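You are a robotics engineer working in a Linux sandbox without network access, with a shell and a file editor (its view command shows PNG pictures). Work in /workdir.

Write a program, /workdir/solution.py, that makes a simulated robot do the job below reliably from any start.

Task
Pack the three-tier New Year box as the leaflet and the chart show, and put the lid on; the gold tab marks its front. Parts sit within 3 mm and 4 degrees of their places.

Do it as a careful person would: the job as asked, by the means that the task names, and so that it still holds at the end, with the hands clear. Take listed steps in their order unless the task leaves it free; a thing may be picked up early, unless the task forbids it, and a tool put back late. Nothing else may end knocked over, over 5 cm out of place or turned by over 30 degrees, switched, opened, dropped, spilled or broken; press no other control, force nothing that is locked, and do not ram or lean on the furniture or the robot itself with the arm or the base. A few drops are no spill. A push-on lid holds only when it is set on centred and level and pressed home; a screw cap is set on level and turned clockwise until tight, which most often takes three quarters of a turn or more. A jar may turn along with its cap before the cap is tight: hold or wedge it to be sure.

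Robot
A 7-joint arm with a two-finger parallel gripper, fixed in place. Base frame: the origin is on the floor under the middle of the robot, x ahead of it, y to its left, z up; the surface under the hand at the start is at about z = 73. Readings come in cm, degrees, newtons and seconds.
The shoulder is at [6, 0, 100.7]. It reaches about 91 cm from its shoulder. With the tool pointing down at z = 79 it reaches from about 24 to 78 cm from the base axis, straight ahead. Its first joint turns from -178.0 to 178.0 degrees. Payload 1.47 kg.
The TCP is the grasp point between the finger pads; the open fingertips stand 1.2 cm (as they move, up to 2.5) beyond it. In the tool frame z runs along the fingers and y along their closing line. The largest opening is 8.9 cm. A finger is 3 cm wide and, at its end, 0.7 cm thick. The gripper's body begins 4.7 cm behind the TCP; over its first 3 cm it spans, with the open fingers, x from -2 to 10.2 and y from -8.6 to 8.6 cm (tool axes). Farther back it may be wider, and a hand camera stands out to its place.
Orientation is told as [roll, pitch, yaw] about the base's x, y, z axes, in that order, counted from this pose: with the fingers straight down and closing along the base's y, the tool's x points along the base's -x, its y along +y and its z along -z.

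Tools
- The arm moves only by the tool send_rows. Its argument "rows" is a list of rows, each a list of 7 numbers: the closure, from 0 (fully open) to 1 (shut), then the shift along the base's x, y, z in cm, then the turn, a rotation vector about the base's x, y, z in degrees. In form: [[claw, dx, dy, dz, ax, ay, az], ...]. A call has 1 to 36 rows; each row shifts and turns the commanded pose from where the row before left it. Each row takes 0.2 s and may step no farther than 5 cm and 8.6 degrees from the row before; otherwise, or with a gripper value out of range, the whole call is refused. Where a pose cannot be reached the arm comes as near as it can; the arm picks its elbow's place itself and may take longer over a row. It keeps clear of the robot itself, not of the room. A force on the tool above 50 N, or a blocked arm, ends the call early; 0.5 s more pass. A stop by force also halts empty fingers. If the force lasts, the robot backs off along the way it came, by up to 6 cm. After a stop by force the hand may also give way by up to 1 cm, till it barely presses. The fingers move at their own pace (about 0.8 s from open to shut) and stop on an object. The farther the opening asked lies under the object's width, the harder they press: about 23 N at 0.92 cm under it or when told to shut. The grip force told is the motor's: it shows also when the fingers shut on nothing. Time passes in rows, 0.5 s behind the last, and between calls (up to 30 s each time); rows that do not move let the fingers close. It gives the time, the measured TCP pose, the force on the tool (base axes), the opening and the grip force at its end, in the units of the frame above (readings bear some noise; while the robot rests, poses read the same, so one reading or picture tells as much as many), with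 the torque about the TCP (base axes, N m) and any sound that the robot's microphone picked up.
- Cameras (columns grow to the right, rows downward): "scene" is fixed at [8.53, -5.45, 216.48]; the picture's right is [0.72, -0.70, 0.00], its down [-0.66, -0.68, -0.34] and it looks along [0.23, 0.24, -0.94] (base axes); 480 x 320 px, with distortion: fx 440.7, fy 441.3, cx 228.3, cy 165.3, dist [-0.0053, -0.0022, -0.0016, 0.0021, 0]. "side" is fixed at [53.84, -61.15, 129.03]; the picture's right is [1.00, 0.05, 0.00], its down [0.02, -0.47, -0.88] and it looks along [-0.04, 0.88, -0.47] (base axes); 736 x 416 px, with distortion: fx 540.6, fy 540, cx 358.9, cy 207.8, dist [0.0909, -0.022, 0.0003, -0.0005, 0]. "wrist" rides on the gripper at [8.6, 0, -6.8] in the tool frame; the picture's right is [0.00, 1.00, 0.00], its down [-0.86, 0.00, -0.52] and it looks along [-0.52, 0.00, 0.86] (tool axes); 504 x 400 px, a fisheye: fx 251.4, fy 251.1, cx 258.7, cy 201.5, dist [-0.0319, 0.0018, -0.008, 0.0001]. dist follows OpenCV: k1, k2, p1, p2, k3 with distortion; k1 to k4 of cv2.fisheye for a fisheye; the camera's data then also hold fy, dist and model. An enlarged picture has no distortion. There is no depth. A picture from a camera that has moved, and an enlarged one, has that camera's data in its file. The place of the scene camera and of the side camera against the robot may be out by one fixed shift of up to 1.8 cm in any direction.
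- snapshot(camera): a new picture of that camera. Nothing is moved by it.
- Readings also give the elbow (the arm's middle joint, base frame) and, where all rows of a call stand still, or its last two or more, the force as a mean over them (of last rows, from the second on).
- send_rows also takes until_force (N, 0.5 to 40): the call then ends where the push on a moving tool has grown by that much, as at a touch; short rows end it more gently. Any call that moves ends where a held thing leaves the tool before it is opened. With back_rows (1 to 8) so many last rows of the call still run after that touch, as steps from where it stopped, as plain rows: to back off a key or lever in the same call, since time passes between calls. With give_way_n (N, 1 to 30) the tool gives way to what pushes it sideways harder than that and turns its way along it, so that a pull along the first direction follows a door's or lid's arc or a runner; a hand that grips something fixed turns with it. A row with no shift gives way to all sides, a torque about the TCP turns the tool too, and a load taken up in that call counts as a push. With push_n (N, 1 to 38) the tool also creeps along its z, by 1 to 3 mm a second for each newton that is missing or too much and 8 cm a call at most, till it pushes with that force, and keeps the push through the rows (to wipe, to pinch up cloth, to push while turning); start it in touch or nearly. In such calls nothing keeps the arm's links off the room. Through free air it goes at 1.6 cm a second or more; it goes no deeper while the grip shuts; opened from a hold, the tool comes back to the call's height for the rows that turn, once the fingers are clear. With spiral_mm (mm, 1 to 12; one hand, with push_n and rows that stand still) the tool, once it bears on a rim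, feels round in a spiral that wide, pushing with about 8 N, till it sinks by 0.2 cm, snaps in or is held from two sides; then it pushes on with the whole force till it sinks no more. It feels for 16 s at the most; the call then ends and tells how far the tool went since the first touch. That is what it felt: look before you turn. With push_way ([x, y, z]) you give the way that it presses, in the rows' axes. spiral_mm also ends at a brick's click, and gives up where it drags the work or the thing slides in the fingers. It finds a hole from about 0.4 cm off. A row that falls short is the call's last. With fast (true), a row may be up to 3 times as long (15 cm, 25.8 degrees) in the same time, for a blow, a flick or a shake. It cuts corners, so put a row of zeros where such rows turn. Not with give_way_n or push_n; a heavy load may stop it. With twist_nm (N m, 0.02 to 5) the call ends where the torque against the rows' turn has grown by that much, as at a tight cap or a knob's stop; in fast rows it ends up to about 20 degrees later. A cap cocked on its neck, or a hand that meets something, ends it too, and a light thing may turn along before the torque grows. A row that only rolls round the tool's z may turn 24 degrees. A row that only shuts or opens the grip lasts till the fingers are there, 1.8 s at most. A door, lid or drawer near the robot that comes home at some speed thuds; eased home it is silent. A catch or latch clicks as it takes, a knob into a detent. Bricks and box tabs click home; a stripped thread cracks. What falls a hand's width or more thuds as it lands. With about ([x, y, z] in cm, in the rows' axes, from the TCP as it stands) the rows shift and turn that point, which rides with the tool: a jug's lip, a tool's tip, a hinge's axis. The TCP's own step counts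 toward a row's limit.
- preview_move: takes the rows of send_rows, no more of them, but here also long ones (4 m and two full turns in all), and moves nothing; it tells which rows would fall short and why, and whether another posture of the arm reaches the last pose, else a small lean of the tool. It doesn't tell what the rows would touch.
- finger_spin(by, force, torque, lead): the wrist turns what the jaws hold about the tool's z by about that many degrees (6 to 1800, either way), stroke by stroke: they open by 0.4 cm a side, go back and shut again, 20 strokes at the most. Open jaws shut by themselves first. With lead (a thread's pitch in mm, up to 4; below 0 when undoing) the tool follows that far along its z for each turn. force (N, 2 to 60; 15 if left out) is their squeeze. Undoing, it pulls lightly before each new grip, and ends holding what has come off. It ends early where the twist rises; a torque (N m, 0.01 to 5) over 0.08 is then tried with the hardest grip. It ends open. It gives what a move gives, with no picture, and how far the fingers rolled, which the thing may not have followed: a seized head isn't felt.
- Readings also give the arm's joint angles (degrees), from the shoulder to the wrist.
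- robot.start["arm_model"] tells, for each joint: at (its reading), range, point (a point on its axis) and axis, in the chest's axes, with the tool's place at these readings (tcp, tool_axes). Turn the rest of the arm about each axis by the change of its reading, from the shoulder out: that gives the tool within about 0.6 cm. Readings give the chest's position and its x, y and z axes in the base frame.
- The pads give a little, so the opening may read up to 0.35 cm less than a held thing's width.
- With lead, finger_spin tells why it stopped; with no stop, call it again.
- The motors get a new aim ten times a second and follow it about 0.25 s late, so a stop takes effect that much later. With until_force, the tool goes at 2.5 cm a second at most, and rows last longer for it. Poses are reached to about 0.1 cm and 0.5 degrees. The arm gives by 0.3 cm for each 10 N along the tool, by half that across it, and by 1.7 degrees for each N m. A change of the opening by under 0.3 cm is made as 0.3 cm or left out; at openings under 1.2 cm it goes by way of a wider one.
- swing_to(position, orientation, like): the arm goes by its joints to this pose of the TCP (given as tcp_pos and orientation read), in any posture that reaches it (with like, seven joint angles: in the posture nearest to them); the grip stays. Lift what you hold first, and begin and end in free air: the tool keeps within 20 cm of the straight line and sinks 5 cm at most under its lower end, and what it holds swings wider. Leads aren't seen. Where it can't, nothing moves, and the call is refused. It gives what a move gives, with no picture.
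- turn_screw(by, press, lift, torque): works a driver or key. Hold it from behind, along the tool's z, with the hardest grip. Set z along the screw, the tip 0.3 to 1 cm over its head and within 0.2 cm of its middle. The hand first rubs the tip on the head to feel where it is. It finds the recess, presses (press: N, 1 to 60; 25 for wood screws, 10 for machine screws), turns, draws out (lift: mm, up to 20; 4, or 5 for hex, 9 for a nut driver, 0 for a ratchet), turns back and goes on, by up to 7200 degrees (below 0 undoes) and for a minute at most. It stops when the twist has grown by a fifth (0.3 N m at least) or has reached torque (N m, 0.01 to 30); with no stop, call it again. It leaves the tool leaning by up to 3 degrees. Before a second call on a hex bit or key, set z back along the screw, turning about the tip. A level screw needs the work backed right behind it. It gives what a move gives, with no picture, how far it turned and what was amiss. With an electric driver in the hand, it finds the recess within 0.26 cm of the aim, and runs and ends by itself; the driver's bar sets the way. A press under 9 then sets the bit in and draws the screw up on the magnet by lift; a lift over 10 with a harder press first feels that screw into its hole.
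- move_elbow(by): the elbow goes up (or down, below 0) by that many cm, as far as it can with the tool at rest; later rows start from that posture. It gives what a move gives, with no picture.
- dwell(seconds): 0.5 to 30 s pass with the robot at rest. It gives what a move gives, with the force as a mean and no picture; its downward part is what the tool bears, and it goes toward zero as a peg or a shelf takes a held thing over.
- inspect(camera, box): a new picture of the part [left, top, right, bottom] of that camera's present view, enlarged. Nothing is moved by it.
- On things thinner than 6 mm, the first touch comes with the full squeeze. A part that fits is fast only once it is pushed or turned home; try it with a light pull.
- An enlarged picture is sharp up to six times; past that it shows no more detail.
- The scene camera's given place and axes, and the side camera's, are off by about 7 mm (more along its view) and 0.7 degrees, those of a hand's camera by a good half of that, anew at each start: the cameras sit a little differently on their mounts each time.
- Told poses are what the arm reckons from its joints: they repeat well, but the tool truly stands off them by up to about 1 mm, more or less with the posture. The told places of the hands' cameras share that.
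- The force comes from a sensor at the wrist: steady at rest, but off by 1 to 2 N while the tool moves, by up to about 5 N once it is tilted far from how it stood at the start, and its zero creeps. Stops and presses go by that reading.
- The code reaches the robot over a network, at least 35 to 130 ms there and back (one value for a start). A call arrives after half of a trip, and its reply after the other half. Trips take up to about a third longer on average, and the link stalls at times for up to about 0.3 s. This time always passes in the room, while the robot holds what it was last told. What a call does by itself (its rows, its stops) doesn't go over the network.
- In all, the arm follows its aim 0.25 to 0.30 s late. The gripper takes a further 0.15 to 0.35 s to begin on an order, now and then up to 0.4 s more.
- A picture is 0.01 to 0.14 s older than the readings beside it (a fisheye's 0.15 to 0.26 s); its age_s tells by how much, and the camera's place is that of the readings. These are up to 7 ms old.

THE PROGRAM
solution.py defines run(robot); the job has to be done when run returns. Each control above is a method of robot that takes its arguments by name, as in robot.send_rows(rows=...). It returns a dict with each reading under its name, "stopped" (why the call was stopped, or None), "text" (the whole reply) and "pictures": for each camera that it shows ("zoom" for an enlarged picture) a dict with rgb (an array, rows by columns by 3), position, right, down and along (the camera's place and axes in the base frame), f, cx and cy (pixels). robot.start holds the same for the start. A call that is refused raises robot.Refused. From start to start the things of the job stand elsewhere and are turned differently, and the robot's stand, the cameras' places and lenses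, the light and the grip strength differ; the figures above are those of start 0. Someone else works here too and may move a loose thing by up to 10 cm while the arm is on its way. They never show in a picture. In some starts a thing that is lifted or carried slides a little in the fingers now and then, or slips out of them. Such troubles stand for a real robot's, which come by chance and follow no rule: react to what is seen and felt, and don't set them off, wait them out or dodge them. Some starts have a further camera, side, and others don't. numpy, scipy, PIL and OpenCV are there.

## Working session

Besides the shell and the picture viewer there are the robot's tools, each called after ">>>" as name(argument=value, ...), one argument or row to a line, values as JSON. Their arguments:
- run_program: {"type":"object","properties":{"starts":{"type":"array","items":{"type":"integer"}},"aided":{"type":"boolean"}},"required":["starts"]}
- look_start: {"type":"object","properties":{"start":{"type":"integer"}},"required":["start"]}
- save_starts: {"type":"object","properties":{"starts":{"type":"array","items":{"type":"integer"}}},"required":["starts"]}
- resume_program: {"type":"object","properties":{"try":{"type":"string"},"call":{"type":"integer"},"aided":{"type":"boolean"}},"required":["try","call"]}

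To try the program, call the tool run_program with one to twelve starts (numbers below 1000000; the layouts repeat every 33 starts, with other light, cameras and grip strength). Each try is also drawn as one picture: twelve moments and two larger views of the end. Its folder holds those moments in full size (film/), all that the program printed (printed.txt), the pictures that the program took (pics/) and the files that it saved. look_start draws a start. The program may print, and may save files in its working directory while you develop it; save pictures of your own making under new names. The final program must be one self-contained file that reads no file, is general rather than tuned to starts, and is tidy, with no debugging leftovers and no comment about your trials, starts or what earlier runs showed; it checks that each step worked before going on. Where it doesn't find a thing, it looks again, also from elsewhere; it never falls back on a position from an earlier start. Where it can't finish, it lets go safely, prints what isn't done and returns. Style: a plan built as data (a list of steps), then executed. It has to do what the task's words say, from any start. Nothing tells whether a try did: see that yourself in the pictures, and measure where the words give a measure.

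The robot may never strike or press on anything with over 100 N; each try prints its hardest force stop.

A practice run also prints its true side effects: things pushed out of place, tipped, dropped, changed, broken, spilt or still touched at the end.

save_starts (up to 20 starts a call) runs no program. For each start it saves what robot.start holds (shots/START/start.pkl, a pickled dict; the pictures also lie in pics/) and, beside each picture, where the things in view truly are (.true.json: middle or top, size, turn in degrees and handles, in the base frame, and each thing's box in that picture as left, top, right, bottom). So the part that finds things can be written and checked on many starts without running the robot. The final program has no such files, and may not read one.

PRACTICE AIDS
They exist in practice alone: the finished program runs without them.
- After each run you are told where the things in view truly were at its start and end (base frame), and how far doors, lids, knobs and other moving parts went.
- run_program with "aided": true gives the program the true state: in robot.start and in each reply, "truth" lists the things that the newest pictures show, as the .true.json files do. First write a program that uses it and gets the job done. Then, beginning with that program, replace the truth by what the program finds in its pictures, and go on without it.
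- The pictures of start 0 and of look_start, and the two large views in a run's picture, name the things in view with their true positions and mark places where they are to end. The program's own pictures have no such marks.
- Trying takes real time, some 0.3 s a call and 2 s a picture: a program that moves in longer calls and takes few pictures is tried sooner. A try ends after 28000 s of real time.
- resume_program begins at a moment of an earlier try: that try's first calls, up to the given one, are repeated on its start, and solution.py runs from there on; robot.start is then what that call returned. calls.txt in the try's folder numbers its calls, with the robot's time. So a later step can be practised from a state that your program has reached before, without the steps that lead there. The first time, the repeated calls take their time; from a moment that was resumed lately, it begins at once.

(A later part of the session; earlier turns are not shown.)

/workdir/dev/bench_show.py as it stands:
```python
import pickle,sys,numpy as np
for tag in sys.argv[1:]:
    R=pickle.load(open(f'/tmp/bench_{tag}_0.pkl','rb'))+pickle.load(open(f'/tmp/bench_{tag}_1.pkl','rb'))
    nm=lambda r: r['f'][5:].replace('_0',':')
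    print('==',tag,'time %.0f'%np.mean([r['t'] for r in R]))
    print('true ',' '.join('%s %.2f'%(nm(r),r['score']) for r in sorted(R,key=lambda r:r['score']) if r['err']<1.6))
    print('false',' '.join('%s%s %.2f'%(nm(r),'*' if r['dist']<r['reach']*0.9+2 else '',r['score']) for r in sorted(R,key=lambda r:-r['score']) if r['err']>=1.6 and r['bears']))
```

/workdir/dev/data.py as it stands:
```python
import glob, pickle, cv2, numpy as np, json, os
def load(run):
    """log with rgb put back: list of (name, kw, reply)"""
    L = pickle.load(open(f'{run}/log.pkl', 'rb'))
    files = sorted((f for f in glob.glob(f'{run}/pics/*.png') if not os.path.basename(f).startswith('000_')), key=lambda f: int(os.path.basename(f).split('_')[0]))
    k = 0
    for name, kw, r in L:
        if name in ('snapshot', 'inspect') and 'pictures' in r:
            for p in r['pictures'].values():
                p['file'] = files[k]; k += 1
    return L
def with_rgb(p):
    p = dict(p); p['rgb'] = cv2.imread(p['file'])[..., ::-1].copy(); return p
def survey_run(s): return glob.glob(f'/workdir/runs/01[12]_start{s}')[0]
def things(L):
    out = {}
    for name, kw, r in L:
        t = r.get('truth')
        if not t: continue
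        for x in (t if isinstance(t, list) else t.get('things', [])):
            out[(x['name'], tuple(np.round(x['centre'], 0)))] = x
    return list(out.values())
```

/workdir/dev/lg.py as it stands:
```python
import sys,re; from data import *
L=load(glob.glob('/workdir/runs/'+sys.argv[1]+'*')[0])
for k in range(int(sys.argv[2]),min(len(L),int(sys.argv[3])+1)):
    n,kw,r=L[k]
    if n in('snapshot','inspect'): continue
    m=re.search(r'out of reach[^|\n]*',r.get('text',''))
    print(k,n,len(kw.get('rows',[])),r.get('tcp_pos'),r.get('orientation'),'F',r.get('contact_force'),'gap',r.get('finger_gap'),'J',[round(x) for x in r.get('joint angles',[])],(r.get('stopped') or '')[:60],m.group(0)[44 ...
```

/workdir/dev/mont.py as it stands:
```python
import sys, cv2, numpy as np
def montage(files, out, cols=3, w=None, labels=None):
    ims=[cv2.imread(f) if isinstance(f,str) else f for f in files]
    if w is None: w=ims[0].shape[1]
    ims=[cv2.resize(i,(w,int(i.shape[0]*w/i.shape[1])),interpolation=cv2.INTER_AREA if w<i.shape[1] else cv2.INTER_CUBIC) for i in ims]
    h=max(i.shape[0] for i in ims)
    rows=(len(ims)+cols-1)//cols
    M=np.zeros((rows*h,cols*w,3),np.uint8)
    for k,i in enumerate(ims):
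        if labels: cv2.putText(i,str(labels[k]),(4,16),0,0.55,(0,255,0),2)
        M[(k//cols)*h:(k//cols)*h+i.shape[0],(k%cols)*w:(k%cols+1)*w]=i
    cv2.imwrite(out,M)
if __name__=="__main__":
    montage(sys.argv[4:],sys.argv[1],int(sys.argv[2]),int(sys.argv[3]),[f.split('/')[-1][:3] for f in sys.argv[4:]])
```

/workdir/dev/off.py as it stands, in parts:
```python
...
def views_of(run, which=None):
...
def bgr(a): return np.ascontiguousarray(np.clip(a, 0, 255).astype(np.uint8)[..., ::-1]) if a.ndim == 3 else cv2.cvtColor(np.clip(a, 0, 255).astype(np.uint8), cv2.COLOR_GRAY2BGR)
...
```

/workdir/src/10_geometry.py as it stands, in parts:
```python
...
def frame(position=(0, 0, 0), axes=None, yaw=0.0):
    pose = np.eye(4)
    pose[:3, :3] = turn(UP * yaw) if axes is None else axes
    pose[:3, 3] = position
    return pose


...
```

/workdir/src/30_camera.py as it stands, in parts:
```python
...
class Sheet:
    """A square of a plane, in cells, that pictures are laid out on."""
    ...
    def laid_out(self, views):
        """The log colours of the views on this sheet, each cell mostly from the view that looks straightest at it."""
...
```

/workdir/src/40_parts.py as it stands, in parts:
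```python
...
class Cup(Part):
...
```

```bash
cd /workdir; cat src/30_camera.py src/37_search.py
```

```text
# ---------------------------------------------------------------- pictures


def fingertip(gap):
    """How far the fingertips stand beyond the TCP at an opening."""
    return float(np.interp(gap, [0.0, 2.0, 3.5, 4.9, 6.5, 7.8, WIDEST], [2.5, 2.48, 2.4, 2.25, 1.95, 1.6, 1.2]))


def finger_blocks(gap):
    """Pad, back rib and links of each finger, as opposite corners in the hand's axes."""
    tip, half = fingertip(gap), gap / 2
    blocks = [((-1.6, half, tip - 4.1), (1.6, half + 0.7, tip)),
              ((-0.8, half + 0.7, tip - 4.4), (0.8, half + 1.4, tip - 0.85))]
    blocks += [((-1.7, half, -7.0), (1.7, min(half + out, 8.6), tip - back)) for out, back in ((2.3, 4.1), (3.4, 4.9), (4.3, 5.7), (5.2, 6.5))]
    return [(np.multiply(low, (1, side, 1)), np.multiply(high, (1, side, 1))) for low, high in blocks for side in (1, -1)]


class View:
    """A picture of the hand camera, with the place that it was taken from."""

    def __init__(self, picture, hand, gap, camera):
        self.rgb = picture["rgb"].astype(np.float32)
        self.focus = np.array([picture["f"], picture.get("fy", picture["f"])])
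        self.middle = np.array([picture["cx"], picture["cy"]])
        self.bend = picture["dist"] if picture.get("model") == "fisheye" else None
        self.axes = hand[:3, :3].T @ np.c_[picture["right"], picture["down"], picture["along"]]
        self.hand, self.gap, self.camera = hand, gap, camera
        self.clear = self.outside_hand()

    @property
    def pose(self):
        return self.hand @ frame(self.camera.seat + self.camera.error[:3], turn(self.camera.error[3:]) @ self.axes)

    @property
    def eye(self):
        return self.pose[:3, 3]

    def bent(self, angle):
        return angle * np.polyval(np.r_[self.bend[::-1], 1.0], angle ** 2)

    def project(self, points):
        pose = self.pose
        local = (np.asarray(points, float) - pose[:3, 3]) @ pose[:3, :3]
        if self.bend is None:
            return local[..., :2] / np.maximum(local[..., 2:], 0.3) * self.focus + self.middle
        across = np.maximum(np.linalg.norm(local[..., :2], axis=-1, keepdims=True), 1e-9)
        angle = np.minimum(np.arctan2(across, local[..., 2:]), 1.3)
        return local[..., :2] / across * self.bent(angle) * self.focus + self.middle

    def rays(self):
        """The direction in which each pixel looks."""
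        offsets = (np.dstack(np.indices(self.rgb.shape[:2])[::-1]) - self.middle) / self.focus
        across, angles = np.linalg.norm(offsets, axis=-1, keepdims=True) + 1e-9, np.linspace(0, 1.3, 131)
        angle = np.arctan(across) if self.bend is None else np.interp(across, self.bent(angles), angles)
        return np.dstack([offsets / across * np.sin(angle), np.cos(angle)]) @ self.pose[:3, :3].T

    def outline(self, points):
        """The pixels that a convex body covers."""
        mask = np.zeros(self.rgb.shape[:2], np.uint8)
        hull = cv2.convexHull(np.clip(self.project(points), -3000, 3000).round().astype(np.int32))
        return cv2.fillConvexPoly(mask, hull, 1) > 0

    def outside_hand(self):
        """The pixels that show the room, not the hand or the lens's dark edge."""
        clear = np.ones(self.rgb.shape[:2], bool)
        for low, high in finger_blocks(self.gap):
            low, high = np.minimum(low, high) - 0.25, np.maximum(low, high) + 0.25
            clear &= ~self.outline(carry(self.hand, corners(low, high)))
        if self.bend is not None:
            rows, columns = np.indices(clear.shape)
            clear &= (np.hypot(columns - self.middle[0], rows - self.middle[1]) < 0.93 * self.focus[0]) & (rows < 360)
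        return clear

    def without(self, points):
        """This view less the pixels that a convex body covers."""
        view = copy.copy(self)
        view.clear = self.clear & ~self.outline(points)
        return view

    def distances(self, parts):
        """For each pixel, how far its ray runs to the first block of some parts."""
        rays, nearest = self.rays(), np.full(self.clear.shape, np.inf)
        for part in parts:
            for block in np.array(part.blocks, float):
                covered = self.outline(carry(part.pose, corners(*block)))
                ends = (block[:, None] - carry(np.linalg.inv(part.pose), self.eye)) / (rays[covered] @ part.pose[:3, :3] + 1e-9)
                nearest[covered] = np.minimum(nearest[covered], ends.min(0).max(-1))
        return nearest

    def read(self, pixels, layer):
        shape = pixels.shape[:-1]
        pixels = pixels.reshape(-1, shape[-1], 2).astype(np.float32)
        values = cv2.remap(layer, pixels[..., 0], pixels[..., 1], cv2.INTER_LINEAR)
        return values.reshape(shape + layer.shape[2:])

    def logs(self, points):
        """The log colours that this view shows at some points."""
        return np.log(self.read(self.project(points), self.rgb) + 10)


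class Camera:
    """The hand camera and what is known of its seat on the hand."""

    def __init__(self, robot, arm):
        self.robot, self.arm = robot, arm
        picture = robot.start["pictures"]["wrist"]
        self.seat = carry(np.linalg.inv(arm.pose), picture["position"])
        self.error = np.zeros(6)
        self.first = View(picture, arm.pose, arm.gap, self)

    def wide(self):
        return View(self.robot.snapshot(camera="wrist")["pictures"]["wrist"], self.arm.pose, self.arm.gap, self)

    def close(self, points):
        """An enlarged picture round the points, or a plain one where that shows them larger."""
        in_hand = carry(np.linalg.inv(self.arm.pose), points)
        pixels = self.first.project(carry(self.first.hand, in_hand))
        limits = np.array(self.first.rgb.shape[1::-1])
        half = np.clip(np.ptp(pixels, axis=0).max() / 2, 40, limits.min() / 2 - 1)
        middle = np.clip((pixels.min(0) + pixels.max(0)) / 2, half, limits - half - 1)
        box = [int(v) for v in np.r_[middle - half, middle + half]]
        picture = self.robot.inspect(camera="wrist", box=box)["pictures"]["zoom"] if half < 160 else {"f": 0}
        return View(picture, self.arm.pose, self.arm.gap, self) if picture["f"] > self.first.focus[0] else self.wide()


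class Sheet:
    """A square of a plane, in cells, that pictures are laid out on."""

    def __init__(self, pose, half, cell):
        steps = np.arange(-round(half / cell), round(half / cell) + 1) * cell
        x, y = np.meshgrid(steps, steps)
        self.cell, self.points = cell, carry(pose, np.stack([x, y, 0 * x], -1))
        self.pose, self.half = pose, steps[-1]

    def distance_from(self, position):
        return np.linalg.norm(self.points[..., :2] - position[:2], axis=-1)

    def laid_out(self, views):
        """The log colours of the views on this sheet, each cell mostly from the view that looks straightest at it."""
        total, weights = np.zeros(self.points.shape), np.zeros(self.points.shape[:2])
        for view in views:
            pixels, rays = view.project(self.points), self.points - view.eye
            inside = view.read(pixels, cv2.distanceTransform(view.clear.astype(np.uint8), cv2.DIST_L2, 3))
            weight = (np.abs(rays @ self.pose[:3, 2]) / np.linalg.norm(rays, axis=-1)) ** 24 * np.minimum(inside / 8, 1)
            total += weight[..., None] * np.log(view.read(pixels, view.rgb) + 10)
            weights += weight
        unseen = weights < 1e-12
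        nearest = tuple(ndimage.distance_transform_edt(unseen, return_distances=False, return_indices=True))
        return (total / np.maximum(weights, 1e-12)[..., None]).astype(np.float32)[nearest]

    def best_places(self, layers, stencil, yaws, allowed, count=1, spacing=4.0):
        """Scores and poses of the allowed places where a stencil matches the layers best."""
        grid = Sheet(frame(), min(11.0, self.half), self.cell).points
        scores = []
        for yaw in yaws:
            local = grid @ turn(UP * yaw)
            weights = stencil(local[..., 0], local[..., 1])
            scores.append(sum(filtered(layer, weight) for layer, weight in zip(layers, weights)))
        best, places = np.where(allowed, np.max(scores, axis=0), -np.inf), []
        for _ in range(count):
            row, column = np.unravel_index(best.argmax(), best.shape)
            yaw = yaws[int(np.argmax([score[row, column] for score in scores]))]
            places.append((float(best[row, column]), frame(self.points[row, column], self.pose[:3, :3] @ turn(UP * yaw))))
            best[self.distance_from(self.points[row, column]) < spacing] = -np.inf
        return places


def filtered(layer, weights):
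    return cv2.filter2D(layer, -1, np.float32(weights))


def mean_over(region):
    return region / region.sum()


def redness(logs):
    return logs[..., 0] - logs[..., 1]


def yellowness(logs):
    return logs[..., 1] - logs[..., 2]


def tones(logs):
    return np.stack([logs[..., 1], redness(logs), yellowness(logs)], -1)


def slopes(logs, cell, blur):
    """The colour gradient's strength (0 to 1) and its direction, as cosine and sine of twice the angle."""
    smooth = tones(cv2.GaussianBlur(logs, (0, 0), blur / cell)) * np.float32([1.0, 1.5, 1.5])
    down, right = np.gradient(smooth, cell, axis=(0, 1))
    energy = (right ** 2 + down ** 2).sum(-1)
    parts = energy, (right ** 2 - down ** 2).sum(-1), 2 * (right * down).sum(-1)
    return [np.float32(part / (energy + 0.004 / blur ** 2)) for part in parts]
# ---------------------------------------------------------------- searching in any attitude


UNSEEN = 0.3    # the score of a hidden point
HIDDEN = 0.5    # its weight
BLIND = 0.2     # the weight of a view in which all is hidden
DISCORD = 0.6   # what is taken off where the views disagree
LOPSIDED = 0.6  # what is taken off where only one side of an outline shows
TELLING = 0.24  # the score from which a match counts
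CLEAR = 0.3     # the score from which it leaves no doubt


class Shape:
    """A convex body: points along its edges, each with the two faces that meet there, and spots of known colour.

    A spot is a point, the way it faces, and its tones against the wood's."""
    slack = 0.03

    def __init__(self, vertices, spots, spread):
        hull, rows = ConvexHull(vertices), []
        for (face, corner), other in np.ndenumerate(hull.neighbors):
            ends = hull.points[np.delete(hull.simplices[face], corner)]
            first, second = hull.equations[[face, other], :3]
            if face < other and first @ second < 0.999:
                length = np.linalg.norm(ends[1] - ends[0])
                count = math.ceil(length / 0.7)
                rows += [(ends[0] + (ends[1] - ends[0]) * (k + 0.5) / count, (ends[1] - ends[0]) / length, first, second)
                         for k in range(count)]
        self.points, self.along, *self.faces = np.moveaxis(np.array(rows), 1, 0)
        self.sharp = (self.faces[0] * self.faces[1]).sum(1) < 0.8
        self.spots, self.facing, self.tones = np.moveaxis(np.array(spots, float), 1, 0)
        self.spread = spread

    def shown(self, eyes):
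        """Which points lie on the outline or on a sharp edge in sight, for each eye."""
        first, second = (eyes @ normals.T > (self.points * normals).sum(1) for normals in self.faces)
        return (first != second) | (self.sharp & first)

    def edges(self, eye):
        shown = self.shown(eye)
        return [Edge(self.points[shown], self.along[shown], -sum(self.faces)[shown])]


class Evidence:
    """The edges and tones that a view shows, and what it can't show behind some known parts.

    The edges of those parts count for half. All edges are blurred so as to tell of near misses."""

    def __init__(self, view, middle, wood, parts):
        logs = np.log(view.rgb + 10)
        self.view, self.cell = view, np.linalg.norm(view.eye - middle) / view.focus[0]
        distances = view.distances(parts)
        self.sight = np.where(view.clear, distances + 0.4, 0)
        clear = ndimage.binary_erosion(view.clear)[..., None]
        self.tones = np.where(clear, tones(cv2.blur(logs, (5, 5))) - wood, 9)
        creases = ndimage.maximum_filter(np.abs(ndimage.laplace(1 / distances)) > 0.005 / view.focus[0], round(0.4 / self.cell) | 1)
        self.sharp = self.edges = np.dstack(slopes(logs, self.cell, 0.07)[1:]) * clear * (1 - 0.5 * creases[..., None])

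    def blur(self, by):
        edges = cv2.GaussianBlur(self.sharp, (0, 0), by / self.cell) @ (1, 1j) * (1 + by / 0.15)
        self.edges = np.pad((edges / np.maximum(np.abs(edges), 1))[1:-1, 1:-1], 1)

    def sighted(self, points):
        """The pixels of some points as complex numbers, their cells, and whether they are in sight."""
        pixels = self.view.project(points)
        columns, rows = np.moveaxis(pixels.round().astype(int).clip(0, np.array(self.sight.shape[::-1]) - 1), -1, 0)
        return pixels @ (1, 1j), (rows, columns), np.linalg.norm(points - self.view.eye, axis=-1) < self.sight[rows, columns]

    def along(self, starts, ends):
        """The pixels and directions of some short strokes, and how well edges run along them (nan where hidden)."""
        pixels, cells, in_sight = self.sighted(starts)
        ways = self.view.project(ends) @ (1, 1j) - pixels + 1e-9
        ways /= np.abs(ways)
        return pixels, ways, np.where(in_sight, -(self.edges[cells] / ways ** 2).real, np.nan)

    def scores(self, shape, poses, every, strokes, stale):
        """How well each of many poses lays a shape on the picture, and how much of it is in sight.

        It goes by strokes at every so many of its points; stale tells how much of the edge at each was there before."""
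        eyes = np.einsum("nij,ni->nj", poses[:, :3, :3], self.view.eye - poses[:, :3, 3])
        shown = shape.shown(eyes)[:, ::every] + 1e-6
        pixels, ways, edges = self.along(*strokes)
        share = np.average(~np.isnan(edges), 1, shown)
        shown = np.where(np.isnan(edges), HIDDEN, 1) * shown
        edges = np.nan_to_num(edges - np.clip(edges, 0, stale), nan=UNSEEN)
        outward = 1j * ways * np.sign(((pixels - np.average(pixels, 1, shown)[:, None]) / ways).imag)
        mean = np.average(edges, 1, shown)
        lopsided = np.abs(np.average((edges - mean[:, None]) * outward, 1, shown))
        _, cells, in_sight = self.sighted(carry_all(poses, shape.spots))
        facing = np.maximum(eyes @ shape.facing.T / np.linalg.norm(eyes, axis=1, keepdims=True), 0) + 1e-6
        like = np.where(in_sight, np.exp(-(((self.tones[cells] - shape.tones) / shape.spread) ** 2).sum(-1)), UNSEEN)
        return (mean - LOPSIDED * lopsided) * (0.1 + 0.9 * np.average(like, 1, np.where(in_sight, 1, HIDDEN) * facing)), share


class Relief:
    """How high some parts stand round a place: the firm ones drawn a little thinner, and all a little thicker."""

    def __init__(self, parts, place):
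        self.sheet = Sheet(frame((*place[:2], TABLE)), 30, 0.15)
        self.thin = ndimage.minimum_filter(self.heights([part for part in parts if not part.perches]), 5)
        self.thick = ndimage.maximum_filter(self.heights(parts), 5)

    def heights(self, parts):
        bodies = [carry(part.pose, corners(*block)) for part in parts for block in part.blocks]
        tops = [np.where(distance_to(body, self.sheet.points) > 0, TABLE, body[:, 2].max()) for body in bodies]
        return np.max(tops + [self.sheet.points[..., 2]], axis=0)

    def misfit(self, points):
        """For each set of points, how far it sinks into the relief, and how far its lower half is from resting on it."""
        cells = ((points - self.sheet.points[0, 0]) / self.sheet.cell).round().astype(int).clip(0, len(self.thin) - 1)
        gaps = points[..., 2] - np.array([heights[cells[..., 1], cells[..., 0]] for heights in (self.thin, self.thick)])
        lower = points[..., 2] < points[..., 2].mean(1, keepdims=True) + 0.3
        return -gaps[0].min(1), np.where(lower, np.abs(gaps - 0.35), np.inf).min((0, 2)) - 0.75


def jiggled(poses, shift, angle, random):
    """Poses shifted and turned at random by about so much."""
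    poses = poses.copy()
    poses[:, :3, :3] = turn(random.normal(0, angle, (len(poses), 3))) @ poses[:, :3, :3]
    poses[:, :3, 3] += random.normal(0, shift, (len(poses), 3))
    return poses


def likeliest(shape, poses, evidence, earlier, relief, random):
    """Breeds many poses toward the evidence. Gives the best and its score (0 to 1).

    Edges that the earlier evidence has too don't count, and a pose has to rest on the relief."""
    size = np.linalg.norm(np.ptp(shape.points, axis=0)) / 2

    def rated(poses, every, blur):
        if len(poses) > 5000:
            return np.concatenate([rated(chunk, every, blur) for chunk in np.array_split(poses, 1 + len(poses) // 3000)])
        strokes = [carry_all(poses, points[::every]) for points in (shape.points, shape.points + 0.05 * shape.along)]
        sunk, afloat = relief.misfit(carry_all(poses, shape.points[::min(every, 2)]))
        stale = sum(1.3 / len(earlier) * np.fmax(one.along(*strokes)[2], 0) for one in earlier)
        scores, shares = np.moveaxis([one.scores(shape, poses, every, strokes, stale) for one in evidence], 1, 0)
        mean = np.average(scores, 0, shares + BLIND)
        doubt = np.sqrt(np.average((scores - mean) ** 2, 0, shares + BLIND))
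        return mean - DISCORD * doubt - 0.5 * np.maximum(sunk - 0.25, 0) - 0.3 * np.maximum(afloat - 3 * (blur - 0.06), 0)

    for keep, blur, every in ((5000, 0.4, 7), (2000, 0.35, 3), (800, 0.25, 2), (300, 0.18, 2), (100, 0.12, 1), (30, 0.06, 1)):
        for one in evidence + earlier:
            one.blur(blur if one in evidence else max(blur, 0.12))
        scores = rated(poses, every, blur)
        order = np.argsort(-scores)[:keep]
        poses, scores = poses[order], scores[order]
        for boldness in (3, 1, 1, 0.5) * 5:
            trials = jiggled(poses, 0.6 * blur, 60 * boldness * blur / size, random)
            new = rated(trials, every, blur)
            poses, scores = np.where((new > scores)[:, None, None], trials, poses), np.maximum(new, scores)
    return poses[scores.argmax()], scores.max()
```

```bash
cd /workdir; cat dev/debug.py; cat dev/t64.py; cat dev/off.py; cat dev/state.py dev/harness.py; cat dev/ed.py
```

```text
# ---- development prints
np.set_printoptions(precision=2, suppress=True, linewidth=200)
_fit0 = fit
_DBG = []
def _call(): return len(_REC.log) - 1 if _REC else -1
def _wrap(cls, name):
    f = cls.__dict__[name]
    def g(self, *a, **k):
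        old = self.pose.copy(); pose, sup = r = f(self, *a, **k); d = np.linalg.inv(old) @ pose
        print(f"   [{_call()}] {name} {type(self).__name__} {self.name}: at {pose[:3,3]} yaw {yaw_of(pose):.1f} tilt {tilt_of(pose):.1f} d {d[:3,3]} sup {sup:.2f}")
        _REC.log[-1][2].setdefault("dbg", []).append((name, type(self).__name__, self.name, old, pose, sup))
        return r
    setattr(cls, name, g)
for _c in (Part, Rack, Cup, Tray):
    for _n in ("measure", "refine", "retrace"):
        if _n in _c.__dict__: _wrap(_c, _n)
def fit(part, views, guess, freedom, *a):
    pose, sup = _fit0(part, views, guess, freedom, *a)
    import sys as _s; who = _s._getframe(1).f_code.co_name
    if who in ("see_held", "see_box"):
        d = np.linalg.inv(guess) @ pose
        print(f"   [{_call()}] {who} {part.name}: at {pose[:3,3]} yaw {yaw_of(pose):.2f} d {d[:3,3]} {turn_of(d[:3,:3])} sup {sup:.2f}")
        _REC.log[-1][2].setdefault("dbg", []).append((who, type(part).__name__, part.name, guess, pose, sup))
    return pose, sup
_cal0 = calibrate
def calibrate(camera, part, views):
    s = _cal0(camera, part, views); print(f"   [{_call()}] calibrate {s:.2f} {camera.error} {part.position} {yaw_of(part.pose):.1f}")
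    _REC.log[-1][2]["camera_error"] = camera.error.copy(); return s
_lower0 = Hand.lower
def _lower(self, goal, pace, force, *a):
    r = _lower0(self, goal, pace, force, *a); d = np.linalg.inv(goal) @ self.pose
    print(f"   [{_call()}] lower f{force}: {r:.2f} over; side {d[:2,3]} {turn_of(d[:3,:3])} F {_REC.log[-1][2]['contact_force']} roll {polar(goal)[3]:.0f} {'STOP' if self.arm.stopped else ''}")
    return r
Hand.lower = _lower
_unl0 = Cup.unlikeness
def _unl(self, view):
    u = _unl0(self, view); print("      ", [(k, round(v, 2)) for k, v in sorted(u.items(), key=lambda e: e[1])[:2]]); return u
Cup.unlikeness = _unl
_feel0 = Hand.feel
def _feel(self, goal, pace, *a):
    r = _feel0(self, goal, pace, *a); d = np.linalg.inv(goal) @ self.pose
    if not r or pace < 0.1: print(f"   [{_call()}] feel {pace}: {'free' if r else 'STOP'} {d[:3,3]} {turn_of(d[:3,:3])} F {_REC.log[-1][2]['contact_force']}")
    return r
Hand.feel = _feel
_like0 = likeliest
def likeliest(shape, poses, *a):
    pose, score = _like0(shape, poses, *a)
    print(f"   [{_call()}] likeliest {len(poses)}: at {pose[:3,3]} up {pose[2,:3]} score {score:.2f}")
    return pose, score
_loc0 = Finder.locate
def _loc(self, part, place, reach):
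    r = _loc0(self, part, place, reach)
    if r[0] > 0.75 * TELLING:
        key = "divider" if isinstance(part, Divider) else "lacquer tier" if isinstance(part, Tier) else part.name.split()[0]
        c = part.hull(pose=r[1]).mean(0); T = [e[2].get("truth") for e in _REC.log[-3:] if e[2].get("truth")]
        t = min([x for x in (T[-1] if T else []) if key in x["name"]], key=lambda x: np.linalg.norm(x["centre"] - c), default=None)
        print(f"   [{_call()}] LOCATED {part.name} middle {c} up {r[1][2,:3]} score {r[0]:.2f} truth", t and (t["centre"], t["tilt"]))
        _REC.log[-1][2].setdefault("dbg", []).append(("locate", type(part).__name__, part.name, r[1], r[1], 1.0))
    return r
Finder.locate = _loc
_ns0 = Packer.next_stand
def _ns(self, part, ways):
    grip, stance, place = r = _ns0(self, part, ways); a, b = stance @ grip.hand, place @ grip.hand
    print(f"   [{_call()}] NEXT {part.name} of {len(ways)} ways: width {grip.width} open {grip.opening} pick {a[:3,3]} up {a[2,:3]} -> place {b[:3,3]} up {b[2,:3]} part up {place[2,:3]}")
    return r
Packer.next_stand = _ns
_wd0 = Scene.way_to_drag
def _wd(self, part):
    t = _time.process_time(); r = _wd0(self, part); print(f"   [{_call()}] DRAG {part.name}", r and (r[0][:3, 3], r[0][2, :3], r[1][:3, 3] - part.position), "%.0f s" % (_time.process_time() - t)); return r
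Scene.way_to_drag = _wd
_wn0 = Scene.way_to_nudge
def _wn(self, part, goal):
    r = _wn0(self, part, goal); print(f"   [{_call()}] NUDGE {part.name}", r and (r[0][:3, 3], r[0][2, :3]), goal[:3, 3] - part.position, "turn %.0f" % angle_between(goal, part.pose)); return r
Scene.way_to_nudge = _wn
_fits0 = Part.fits
def _fits(self, off):
    r = _fits0(self, off); print(f"{self.name}: off {off[:3, 3]} turn {turn_of(off[:3, :3]).round(1)}", "" if r else "MISFIT"); return r
Part.fits = _fits
_loc1, _LOCS = Finder.locate, [0, 0]
def _loc2(self, part, place, reach):
    r = _loc1(self, part, place, reach); _LOCS[0] = 0 if r[0] > TELLING else _LOCS[0] + 1; _LOCS[1] += 1
    if _LOCS[0] > 9 or _LOCS[1] > 30: raise Missing("DEV CAP on searches")
    return r
Finder.locate = _loc2
_fb0 = Finder.still_stands
def _fb(self, part):
    r = _fb0(self, part)
    if isinstance(part, Divider): print(f"   [{_call()}] FELL BACK {part.name}", r)
    return r
Finder.still_stands = _fb
from off import *
import collections
np.set_printoptions(precision=2,suppress=True,linewidth=200)
D=collections.defaultdict(list)
for run in sorted(glob.glob('/workdir/runs/01[789]*')+glob.glob('/workdir/runs/0[23]*')):
    try: L=pickle.load(open(run+'/log.pkl','rb'))
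    except Exception: continue
    hand=None
    for k,(n,kw,r) in enumerate(L):
        if 'tcp_pos' in r: hand=frame(r['tcp_pos'],Rotation.from_euler('xyz',r['orientation'],degrees=True).as_matrix()@READ_AXES); gap=r['finger_gap']; gf=r['grasp_force']
        T=r.get('truth') or []
        es=r.get('dbg',[])
        for e in es:
            if e[0]=='see_held' and T:
                p=globals()[e[1]](e[2],e[3]); key={'Tier':'lacquer tier','Lid':'lid','Tray':'tray'}.get(e[1],'divider')
                c=[x for x in T if key in x['name']]
                if not c: continue
                t=min(c,key=lambda x:np.linalg.norm(x['centre']-p.middle)); d=t['centre']-p.middle; d2=t['centre']-p.hull(pose=e[4]).mean(0)
                if np.linalg.norm(d)<4: D[e[1]].append((os.path.basename(run),k,d@hand[:3,:3],d2@hand[:3,:3],e[5],t['tilt']))
        if es and es[0][0]=='see_box' and 4.3<gap<4.7 and gf>5 and len(es)==1:
            c=[x for x in T if 'cup' in x['name'] and np.linalg.norm(x['centre']-hand[:3,3])<4]
            if c: D['Cup'].append((os.path.basename(run),k,(c[0]['centre']-hand[:3,3])@hand[:3,:3],np.zeros(3),1,c[0]['tilt']))
for kind,v in D.items():
    A=np.array([x[2] for x in v]); m=np.median(A,0); print(kind,len(v),'median',m,'sd',1.48*np.median(abs(A-m),0),'sup',np.percentile([x[4] for x in v],[2,10,50]))
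    for x in v:
        if np.linalg.norm(x[2]-m)>0.45: print('   ',x[0],x[1],x[2]-m,'after fit',x[3]-m,'sup %.2f'%x[4],'tilt',x[5])
"""offline helpers: exec the sources, build Views from logs"""
import sys, glob, types
sys.path.insert(0, '/workdir/dev')
from data import *
from mont import montage
for f in sorted(glob.glob('/workdir/src/*.py')): exec(compile(open(f).read(), f, 'exec'))
class FakeRobot:
    def __init__(s, run, L):
        s.start = dict(L[0][2]); s.start['pictures'] = {k: dict(v, rgb=cv2.imread(f'{run}/pics/000_{k}.png')[..., ::-1].copy()) for k, v in s.start['pictures'].items()}
def views_of(run, which=None):
    L = load(run); out = []
    if 'wrist' in L[0][2]['pictures']:
        rb = FakeRobot(run, L); arm = Arm(rb); cam = Camera(rb, arm)
    else:
        S = pickle.load(open(sorted(glob.glob(run + '/state_*.pkl'))[0], 'rb')); arm = Arm(types.SimpleNamespace(start=L[0][2])); cam = types.SimpleNamespace(seat=S['seat'], error=S['error'])
    for k, (name, kw, r) in enumerate(L):
        if 'tcp_pos' in r and name != 'start': arm.read(r)
        if name in ('snapshot', 'inspect') and 'pictures' in r and (which is None or k in which):
            v = View(with_rgb(list(r['pictures'].values())[0]), arm.pose, arm.gap, cam); v.call = k; out.append(v)
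    return out, L
def bgr(a): return np.ascontiguousarray(np.clip(a, 0, 255).astype(np.uint8)[..., ::-1]) if a.ndim == 3 else cv2.cvtColor(np.clip(a, 0, 255).astype(np.uint8), cv2.COLOR_GRAY2BGR)
def tagged(s, batch='014'):
    """views of a collection run, with the camera calibrated"""
    run=f'/workdir/runs/{batch}_start{s}'; V,L=views_of(run); cam=V[0].camera
    for v in V: v.tag=L[v.call][2].get('tag'); v.truth=L[v.call][2].get('truth') or []
    C=[v for v in V if v.tag=='calib']; C=C[1:] if s==10 else C
    t=[x for x in C[-1].truth if 'footed' in x['name']][0]
    bot=Tier('b',frame(np.r_[t['centre'][:2],80]-toward(t['yaw']-90)*0.4,yaw=t['yaw']))
    f=f'{run}/calib.pkl'
    if os.path.exists(f): cam.error,bot.pose=pickle.load(open(f,'rb'))
    else: calibrate(cam,bot,C); pickle.dump((cam.error,bot.pose),open(f,'wb'))
    return V,L,bot
S12=[0,2,4,5,7,8,10,13,14,17,20,22]
# ---- saving and resuming (practice only); goes last
import pickle as _pk, os as _os
_STEP = [0]
def _save(packer, lost=None):
    sc, cam = packer.scene, packer.hand.camera
    f = f"views_{packer.finder.surveys}.pkl"
    if not _os.path.exists(f): _pk.dump([{**v.__dict__, "rgb": v.rgb.astype(np.uint8), "camera": None} for v in packer.finder.views], open(f, "wb"))
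    parts = [(type(p).__name__, {k: v for k, v in p.__dict__.items() if k != "rough_grips"}) for p in sc.parts.values()]
    _pk.dump(dict(step=_STEP[0], parts=parts, packed=[p.name for p in sc.packed], papers=sc.papers, spread=sc.spread, error=cam.error, views=f, surveys=packer.finder.surveys, lost=lost,
                  first={**cam.first.__dict__, "rgb": cam.first.rgb[:, :, :1].astype(np.uint8) * 0, "clear": None, "camera": None}, seat=cam.seat), open(f"state_{_call()}.pkl", "wb"))
    print(f"   [{_call()}] STATE step {_STEP[0]}")
def _stepper(title, action):
    def go(packer, *a):
        _STEP[0] = title
        if packer.scene.packed: _save(packer)
        return action(packer, *a)
    return go
PLAN = [(t, _stepper(t, a), d) for t, a, d in PLAN]
_again0 = Packer.find_again
def _again(self, part, place):
    _save(self, (part.name, place)); return _again0(self, part, place)
Packer.find_again = _again
if globals().get("_RESUME"):
    _S = _pk.load(open(f"/workdir/runs/{_RESUME[0]}/state_{_RESUME[1]}.pkl", "rb"))
    def _view(d, cam):
        v = View.__new__(View); v.__dict__.update(d, rgb=d["rgb"].astype(np.float32), camera=cam); return v
    def _cam(self, robot, arm):
        self.robot, self.arm, self.seat, self.error = robot, arm, _S["seat"], _S["error"]; self.first = _view(_S["first"], self)
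    Camera.__init__ = _cam
    def _load(packer):
        sc = packer.scene
        for kind, d in _S["parts"]:
            p = globals()[kind](d["name"]); p.__dict__.update(d); sc.parts[p.name] = p
        sc.packed, sc.papers, sc.spread = [sc.parts[n] for n in _S["packed"]], _S["papers"], _S["spread"]
        packer.finder.surveys = _S["surveys"]
        packer.finder.views = [_view(d, packer.hand.camera) for d in _pk.load(open(f"/workdir/runs/{_RESUME[0]}/{_S['views']}", "rb"))]
        _v = packer.finder.views; packer.finder.views = [_view(d, packer.hand.camera) for d in _pk.load(open(sorted(__import__("glob").glob(f"/workdir/runs/{_RESUME[0]}/views_*.pkl"))[0], "rb"))]
        packer.finder.remember(sc.parts["rack"]); packer.finder.views = _v
        packer.hand.arm.set_opening(packer.hand.arm.gap); _STEP[0] = _S["step"]
        if _S["lost"]: packer.find_again(sc.parts[_S["lost"][0]], _S["lost"][1])
    _k = [t for t, _, _ in PLAN].index(_S["step"])
    PLAN = [("load", _load, ())] + PLAN[_k:_k + _RESUME[2]]
    if "_seen" in globals() and _S["lost"]: _seen[_S["lost"][0]] = 1


# ======================= development harness =======================
import pickle as _pickle, time as _time, traceback as _tb
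class _Rec:
    def __init__(s, robot):
        s._r = robot; s.Refused = robot.Refused; s.start = robot.start; s.log = []; s._add("start", {}, robot.start)
    def _add(s, name, kw, r):
        r = dict(r); r["pictures"] = {k: {a: b for a, b in v.items() if a != "rgb"} for k, v in (r.get("pictures") or {}).items()}
        s.log.append((name, kw, r))
    def __getattr__(s, name):
        f = getattr(s._r, name)
        def call(**kw):
            try: r = f(**kw)
            except s.Refused as e:
                s.log.append((name, kw, {"refused": str(e)})); print(f"   [{len(s.log)-1}] {name} REFUSED {e}"); raise
            s._add(name, kw, r)
            if r.get("stopped") and "as was asked" not in r["stopped"]: print(f"   [{len(s.log)-1}] {name} stopped: {r['stopped']} at {r.get('tcp_pos')} F {r.get('contact_force')} M {r.get('moment')}")
            for k in r:
                if 'sound' in k or 'heard' in k: print(f"   [{len(s.log)-1}] {k}: {r[k]}")
            return r
        return call
_run = run
_REC = None
def run(robot):
    global _REC
    _REC = rec = _Rec(robot); t = _time.time()
    try: _run(rec)
    except BaseException:
        _tb.print_exc(); raise
    finally:
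        _pickle.dump(rec.log, open("log.pkl", "wb")); print("real time %.0f s, cpu %.0f s, %d calls" % (_time.time() - t, _time.process_time(), len(rec.log)))
        print("\n" * 2500)
import glob
def sub(f, a, b):
    f=glob.glob('/workdir/src/'+f+'*')[0]
    s=open(f).read(); assert s.count(a)>=1, (f,a); open(f,'w').write(s.replace(a,b,1))
```

```bash
cd /workdir; cp -r src src_old10; cat dev/p.sh dev/sum.sh; grep -v '^$' runs/036_start120/printed.txt | cut -c1-170 | tail -45
```

```text
#!/bin/bash
# usage: p.sh RUN [tail]
grep -v '^$' /workdir/runs/$1*/printed.txt | grep -v "see_held\|see_box\|measure Cup\|^       \[\|feel 0.04" | cut -c1-${3:-200} | tail -n ${2:-60}
#!/bin/bash
# usage: sum.sh RUN : the events of each start
for r in /workdir/runs/$1*; do echo "== $r"; grep -v '^$' $r/printed.txt | grep '^[a-zA-Z]\|MISFIT\|LOCATED\|DRAG\|NUDGE\|stopped\|FELL\|INJECT\|NEXT\|REFUSED' | grep -v '^done\|: off .*\] $\|slipped out\|left the tool' | sed 's/ width / w /; s/ of [0-9]* ways//' | cut -c1-${2:-170}; done
   [46] calibrate 0.96 [ 0.16  0.12 -0.93  0.37  0.4   0.21] [57.08 12.62 80.  ] 1.2
   [48] measure Tier : at [61.99 31.4  78.82] yaw 0.6 tilt 0.3 d [-0.1  -0.25  0.02] sup 1.00
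   [50] measure Tier : at [42.98 31.34 78.92] yaw -2.8 tilt 0.3 d [-0.12 -0.32  0.12] sup 1.00
   [52] measure Lid : at [60.36 52.69 74.25] yaw 86.5 tilt 1.7 d [-0.21 -0.03  0.1 ] sup 0.84
   [54] measure Rack : at [40.84 51.96 77.4 ] yaw -94.7 tilt 0.0 d [0.45 0.02 0.  ] sup 0.94
   [56] measure Tray : at [ 43.31 -32.94  76.12] yaw 135.0 tilt 3.2 d [-0.05  0.09 -0.08] sup 0.99
   [58] measure Cup : at [ 40.15 -13.01  75.86] yaw 0.0 tilt 0.0 d [-0.2  -0.17 -0.24] sup 0.91
       [('salmon roe', 0.06), ('carrot', 0.53)]
   [60] measure Cup : at [47.68 -8.8  76.46] yaw 0.0 tilt 0.0 d [-0.17  0.04  0.36] sup 0.78
       [('fish cake', 0.17), ('black bean', 0.67)]
   [62] measure Cup : at [54.27 -3.81 75.85] yaw 0.0 tilt 0.0 d [-0.33  0.03 -0.25] sup 0.86
       [('egg roll', 0.1), ('kelp roll', 0.72)]
   [64] measure Cup : at [35.46 -0.84 75.51] yaw 0.0 tilt 0.0 d [-0.38  0.   -0.59] sup 0.81
       [('black bean', 0.08), ('kelp roll', 0.66)]
   [66] measure Cup : at [37.16 11.2  75.4 ] yaw 0.0 tilt 0.0 d [-0.19 -0.21 -0.7 ] sup 0.75
       [('lotus root', 0.05), ('taro', 0.57)]
   [68] measure Cup : at [ 57.32 -43.54  75.56] yaw 0.0 tilt 0.0 d [-0.03  0.05 -0.54] sup 0.76
       [('kelp roll', 0.11), ('black bean', 0.61)]
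   [70] measure Cup : at [72.54 -9.74 75.39] yaw 0.0 tilt 0.0 d [-0.06 -0.15 -0.71] sup 0.85
       [('carrot', 0.03), ('salmon roe', 0.51)]
   [72] measure Cup : at [ 33.91 -21.59  75.42] yaw 0.0 tilt 0.0 d [-0.18  0.   -0.68] sup 0.88
       [('chestnut', 0.05), ('green bean', 0.79)]
   [74] measure Cup : at [ 61.1  -17.33  76.46] yaw 0.0 tilt 0.0 d [0.   0.01 0.36] sup 0.89
       [('taro', 0.12), ('lotus root', 0.64)]
   [76] measure Cup : at [ 88.23 -24.94  76.53] yaw -2.2 tilt 24.0 d [-0.62 -0.59  0.43] sup 0.63
       [('taro', 9.0), ('carrot', 9.0)]
   [78] measure Cup : at [89.75  2.64 76.69] yaw 0.0 tilt 0.0 d [-0.35 -0.77  0.59] sup 0.55
       [('taro', 9.0), ('carrot', 9.0)]
   [80] measure Cup : at [84.02  2.31 76.36] yaw 0.0 tilt 24.0 d [-0.32 -0.35  0.26] sup 0.60
       [('taro', 9.0), ('carrot', 9.0)]
Stopped: the arm fell short of its goal. Not done: find the parts; bottom tier: divider from left to right; bottom tier: divider from front to back; bottom tier: taro; bo
real time 179 s, cpu 22 s, 87 calls
```

```bash
cd /workdir; grep -v '^$' runs/036_start117/printed.txt | cut -c1-190 | awk '/\[59[0-9]\]|\[6[0-9][0-9]\]/{f=1} f' | head -70
```

```text
   [591] refine Cup salmon roe: at [41.1  30.04 82.92] yaw -0.5 tilt 0.0 d [ 0.1   0.03 -0.01] sup 0.91
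salmon roe: off [ 0.11 -0.15 -0.03] turn [ 0.  0. -0.] 
done: middle tier: check
   [591] STATE step top tier on
   [594] refine Tier top tier: at [31.22 55.39 78.82] yaw 44.3 tilt 0.3 d [-0.   -0.    0.08] sup 1.00
   [595] lower f4.0: 0.00 over; side [ 0.03 -0.02] [ 0.29 -0.26 -0.19] F [-0.3, -0.5, -0.7] roll 28 
   [599] see_held top tier: at [38.57 33.1  92.18] yaw 44.09 d [-0.06  0.02 -0.07] [ 0.66 -0.05 -0.21] sup 1.00
   [601] lower f3.0: 0.51 over; side [ 0.01 -0.03] [ 0.16  0.11 -0.06] F [0.0, -0.5, -2.4] roll 9 STOP
   [602] lower f6.0: 0.80 over; side [0.04 0.  ] [-0.  0. -0.] F [-0.1, -0.6, -2.7] roll 9 STOP
   [606] refine Tier top tier: at [41.04 35.54 90.41] yaw 44.4 tilt 0.4 d [0.14 0.01 0.01] sup 1.00
top tier: off [0.14 0.01 0.01] turn [ 0.3 -0.3 -0.1] 
done: top tier on
   [606] STATE step top tier: divider from left to right
   [606] NEXT third lower divider of 80 ways: width 3.6 open 5.0 pick [ 3.13 62.99 79.33] up [-0.55  0.22 -0.81] -> place [46.71 35.88 97.32] up [ 0.78 -0.   -0.63] part up [-1.    0.06  0. 
   [608] retrace Divider third lower divider: at [ 5.92 59.46 75.78] yaw -38.1 tilt 77.4 d [-0.  0.  0.] sup 0.00
third lower divider: the third lower divider is not where it was
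   [610] STATE step top tier: divider from left to right
   [616] FELL BACK third lower divider True
   [618] retrace Divider third lower divider: at [ 7.7  61.91 76.93] yaw 141.1 tilt 0.0 d [ 0.   -0.14 -0.03] sup 0.42
third lower divider: the third lower divider is not where it was
   [620] STATE step top tier: divider from left to right
   [626] FELL BACK third lower divider True
   [628] retrace Divider third lower divider: at [ 8.24 61.37 76.97] yaw 141.4 tilt 0.0 d [ 0.   -0.09 -0.01] sup 0.32
third lower divider: the third lower divider is not where it was
   [630] STATE step top tier: divider from left to right
   [636] FELL BACK third lower divider True
   [638] retrace Divider third lower divider: at [ 8.35 61.37 76.93] yaw 141.0 tilt 0.0 d [-0.08 -0.13 -0.02] sup 0.49
   [639] lower f4.0: 0.01 over; side [ 0.07 -0.01] [-0.    0.1   0.09] F [-0.3, -0.8, -0.9] roll -54 
third lower divider: the fingers did not get hold of the third lower divider
   [642] STATE step top tier: divider from left to right
   [648] FELL BACK third lower divider True
   [650] retrace Divider third lower divider: at [ 8.32 61.42 76.87] yaw -38.7 tilt 0.0 d [ 0.04  0.15 -0.01] sup 0.37
   [651] lower f4.0: 0.12 over; side [-0.06  0.02] [ 0.2   0.2  -0.32] F [-0.3, -0.5, -1.0] roll 128 
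third lower divider: the fingers did not get hold of the third lower divider
   [654] STATE step top tier: divider from left to right
   [660] FELL BACK third lower divider True
   [662] retrace Divider third lower divider: at [ 8.27 61.42 76.89] yaw 141.0 tilt 0.0 d [-0.01 -0.12 -0.02] sup 0.44
   [663] lower f4.0: -0.00 over; side [0.   0.06] [-0.1   0.2  -0.13] F [-0.2, -0.4, -1.2] roll -54 
third lower divider: the fingers did not get hold of the third lower divider
   [666] STATE step top tier: divider from left to right
   [672] FELL BACK third lower divider True
   [674] retrace Divider third lower divider: at [ 8.25 61.4  76.83] yaw -38.7 tilt 0.0 d [ 0.    0.08 -0.  ] sup 0.33
   [675] lower f4.0: -0.04 over; side [-0.14  0.02] [ 0.1 -0.  -0.1] F [-0.3, -0.7, -1.2] roll 128 
third lower divider: the fingers did not get hold of the third lower divider
Stopped: the fingers did not get hold of the third lower divider. Not done: top tier: divider from left to right; top tier: short divider in the front half; top tier: prawns; top tier: fish 
real time 1807 s, cpu 368 s, 679 calls
```

```bash
cd /workdir; grep -v '^$' runs/036_start117/printed.txt | cut -c1-190 | grep -v "^       \[" | awk '/done: find the parts/{f=1} f' | head -48; python3 dev/lg.py 036_start120 80 87 | cut -c1-200
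```

```text
done: find the parts
   [83] STATE step bottom tier: divider from left to right
   [85] refine Divider first lower divider: at [ 7.63 61.83 77.48] yaw 142.1 tilt 0.0 d [-0.05 -0.07  0.08] sup 1.00
   [86] lower f4.0: -0.06 over; side [-0.01  0.01] [-0.1  -0.3   0.11] F [0.1, -0.7, -0.2] roll -55 
   [88] send_rows stopped: stopped in row 7: the held thing left the tool; the commanded pose is now the measured one at [8.88, 60.88, 82.96] F [-0.2, -0.6, -0.4] M [0.09, -0.02, -0.01]
first lower divider: the first lower divider slipped out of the fingers
   [90] STATE step bottom tier: divider from left to right
   [96] FELL BACK first lower divider False
   [104] likeliest 206000: at [ 8.2  62.23 76.43] up [0.03 0.94 0.33] score 0.26
   [112] likeliest 65106: at [ 8.13 62.17 76.55] up [0.02 0.95 0.3 ] score 0.27
   [112] LOCATED first lower divider middle [ 7.04 60.8  76.17] up [ 0.01 -0.98 -0.21] score 0.27 truth ([6.9, 60.7, 75.5], 66)
   [118] likeliest 172000: at [ 5.84 59.23 75.15] up [0.09 0.99 0.1 ] score 0.20
   [124] likeliest 65106: at [ 8.09 62.18 76.79] up [0.05 0.9  0.44] score 0.24
   [124] LOCATED first lower divider middle [ 7.04 60.84 76.18] up [ 0.05 -0.93 -0.36] score 0.24 truth ([6.9, 60.7, 75.5], 66)
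   [130] likeliest 172000: at [ 8.09 62.3  75.38] up [0.12 0.98 0.13] score 0.23
   [136] likeliest 65106: at [ 8.04 62.29 76.5 ] up [0.02 0.91 0.41] score 0.24
   [136] LOCATED first lower divider middle [ 7.01 60.91 75.95] up [ 0.01 -0.94 -0.34] score 0.24 truth ([6.9, 60.7, 75.5], 66)
   [142] likeliest 172000: at [ 8.12 62.33 76.17] up [0.09 0.9  0.42] score 0.23
   [148] likeliest 65106: at [ 8.08 62.21 76.55] up [0.02 0.95 0.32] score 0.25
   [148] LOCATED first lower divider middle [ 7.02 60.84 76.09] up [ 0.01 -0.98 -0.21] score 0.25 truth ([6.9, 60.7, 75.5], 66)
   [154] likeliest 172000: at [ 7.94 62.03 76.36] up [-0.    0.92  0.38] score 0.19
   [160] likeliest 65106: at [ 8.09 62.22 76.44] up [0.06 0.94 0.34] score 0.24
   [160] LOCATED first lower divider middle [ 7.04 60.82 76.07] up [ 0.02 -0.97 -0.22] score 0.24 truth ([6.9, 60.7, 75.5], 66)
   [166] likeliest 172000: at [ 0.33 52.26 76.2 ] up [-0.03  0.98 -0.18] score 0.14
   [172] likeliest 172000: at [ 8.01 62.1  74.9 ] up [-0.06  0.98  0.2 ] score 0.16
   [205] likeliest 206000: at [ 6.02 59.56 75.46] up [-0.05  0.96 -0.26] score 0.27
   [211] likeliest 65106: at [ 5.93 59.52 75.6 ] up [-0.03  0.95 -0.31] score 0.25
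   [211] LOCATED first lower divider middle [ 7.   60.84 76.18] up [ 0.01 -0.98 -0.22] score 0.25 truth ([6.9, 60.7, 75.5], 66)
   [217] likeliest 172000: at [29.15 69.41 80.36] up [-0.54  0.4   0.74] score 0.19
   [223] likeliest 65106: at [29.96 69.38 80.8 ] up [-0.89  0.36  0.29] score 0.18
   [229] likeliest 172000: at [ 6.24 64.3  75.15] up [0.01 0.82 0.57] score 0.09
   [235] likeliest 172000: at [-2.25 49.74 76.56] up [0.06 0.99 0.11] score 0.13
   [241] likeliest 172000: at [ 4.8  56.06 75.39] up [0.   0.99 0.13] score 0.13
   [247] likeliest 172000: at [ 8.83 57.49 75.1 ] up [ 0.02  0.95 -0.32] score 0.14
   [249] refine Divider first lower divider: at [ 3.95 57.13 77.55] yaw 141.9 tilt 0.0 d [-0.02 -0.1   0.15] sup 1.00
   [250] lower f4.0: -0.07 over; side [-0.04  0.02] [-0.1  -0.1  -0.07] F [0.0, -0.7, -0.4] roll -51 
   [254] see_held first lower divider: at [40.91 35.35 84.78] yaw 134.13 d [ 0.03 -0.01  0.02] [-0.  -0.  -0.3] sup 1.00
   [257] feel 0.04: STOP [-0.42 -0.01  0.09] [0.06 0.1  0.05] F [0.6, -1.1, -0.5]
   [259] lower f3.0: 0.65 over; side [0.06 0.04] [-0.   -0.1  -0.06] F [-0.1, -0.7, 0.2] roll -91 STOP
   [260] lower f6.0: 0.80 over; side [-0.03 -0.04] [-0.1 -0.1 -0. ] F [-0.3, -0.8, 0.2] roll -91 STOP
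   [265] refine Divider first lower divider: at [40.96 35.33 78.79] yaw 134.4 tilt 0.0 d [-0.05  0.03  0.09] sup 1.00
first lower divider: off [-0.04  0.04  0.09] turn [ 0.   0.  -0.1] 
done: bottom tier: divider from left to right
   [265] STATE step bottom tier: divider from front to back
   [267] refine CrossDivider first crossing divider: at [ 2.18 54.72 77.5 ] yaw 141.8 tilt 0.0 d [-0.1  -0.12  0.1 ] sup 1.00
   [268] lower f4.0: 0.03 over; side [-0.06  0.  ] [ 0.2  -0.2  -0.05] F [-0.2, -0.5, -0.3] roll -50 
   [272] see_held first crossing divider: at [40.94 35.33 84.84] yaw 44.19 d [-0.03 -0.01  0.04] [ 0.   -0.   -0.26] sup 0.87
   [275] feel 0.04: STOP [-0.42 -0.07  0.05] [-0.14 -0.1  -0.01] F [-0.5, -0.8, -0.7]
81 send_rows 36 [-9.52, 30.2, 108.03] [0.0, 26.3, -63.0] F [0.6, 0.7, -0.1] gap 8.88 J [-37, 52, 162, 146, -22, 60, 19]  an: row 32 (row 32: the arm would meet the robot's body; short by 0.6 cm and 1.
82 send_rows 2 [-9.48, 30.22, 108.04] [-0.1, 26.3, -63.1] F [0.5, 0.5, -0.2] gap 8.88 J [-37, 52, 162, 146, -22, 60, 19]   
83 swing_to 0 [9.92, 44.84, 104.95] [-0.1, -0.2, -95.0] F [0.0, 0.3, 0.1] gap 8.88 J [80, -6, 4, 110, 0, 76, 0]   
84 send_rows 12 [-9.69, 30.59, 107.62] [0.2, 22.3, -63.1] F [0.4, 0.7, -0.1] gap 8.88 J [139, -47, -15, 143, -17, 61, 14]  an: row 9 (row 9: the arm would meet the robot's body; short by 1.1 cm and 2.
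85 send_rows 1 [-9.65, 30.64, 107.63] [0.1, 22.3, -63.2] F [0.6, 0.4, -0.1] gap 8.88 J [139, -47, -15, 143, -17, 61, 14]   
86 send_rows 2 [-9.62, 30.63, 108.62] [0.1, 22.3, -63.1] F [0.5, 0.5, 0.0] gap 8.88 J [138, -47, -15, 142, -16, 63, 14]   
```

```bash
cd /workdir; cat > dev/t70.py <<'E'
from off import *
np.set_printoptions(precision=2,suppress=True,linewidth=200)
run='/workdir/runs/036_start120'
V,L=views_of(run)
for k,(n,kw,r) in enumerate(L):
    if 'camera_error' in r: V[0].camera.error=r['camera_error']
T={}
for k,(n,kw,r) in enumerate(L):
    for x in r.get('truth') or []: T[x['name']]=x
for n,x in T.items(): print(n,x['centre'],x.get('tilt'))
S=[v for v in V if v.call<30]; print([v.call for v in S])
sheet=Sheet(frame((45,0,Cup.level)),60,0.15); im=np.exp(sheet.laid_out(S))-10
cv2.imwrite('/workdir/view/m.png',bgr(im[::-1]))
E
cd dev; PYTHONPATH=. python3 t70.py
```

```text
Traceback (most recent call last):
  File "/workdir/dev/t70.py", line 1, in <module>
    from off import *
  File "/workdir/dev/off.py", line 4, in <module>
    from data import *
  File "/workdir/dev/data.py", line 1, in <module>
    import glob, pickle, cv2, numpy as np, json, os
ModuleNotFoundError: No module named 'cv2'
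```

```bash
cd /workdir; cat dev/build.sh dev/bench.sh | head -30; which -a python python3; for p in $(which -a python python3); do $p -c "import cv2; print('$p ok')" 2>&1 | tail -1; done; echo $PYTHONPATH
```

```text
#!/bin/bash
# usage: build.sh [extra files]; always appends the harness
cd /workdir; (for f in src/*.py "$@"; do cat $f; echo; echo; done; cat dev/harness.py) > solution.py; python3 -m py_compile solution.py
export OMP_NUM_THREADS=1 OPENBLAS_NUM_THREADS=1; cd /workdir/dev
(python3 bench.py 0 $1 "$2" & python3 bench.py 1 $1 "$2"; wait); python3 bench_show.py $1
/bin/python
/bin/python3
/bin/python ok
/bin/python3 ok
```

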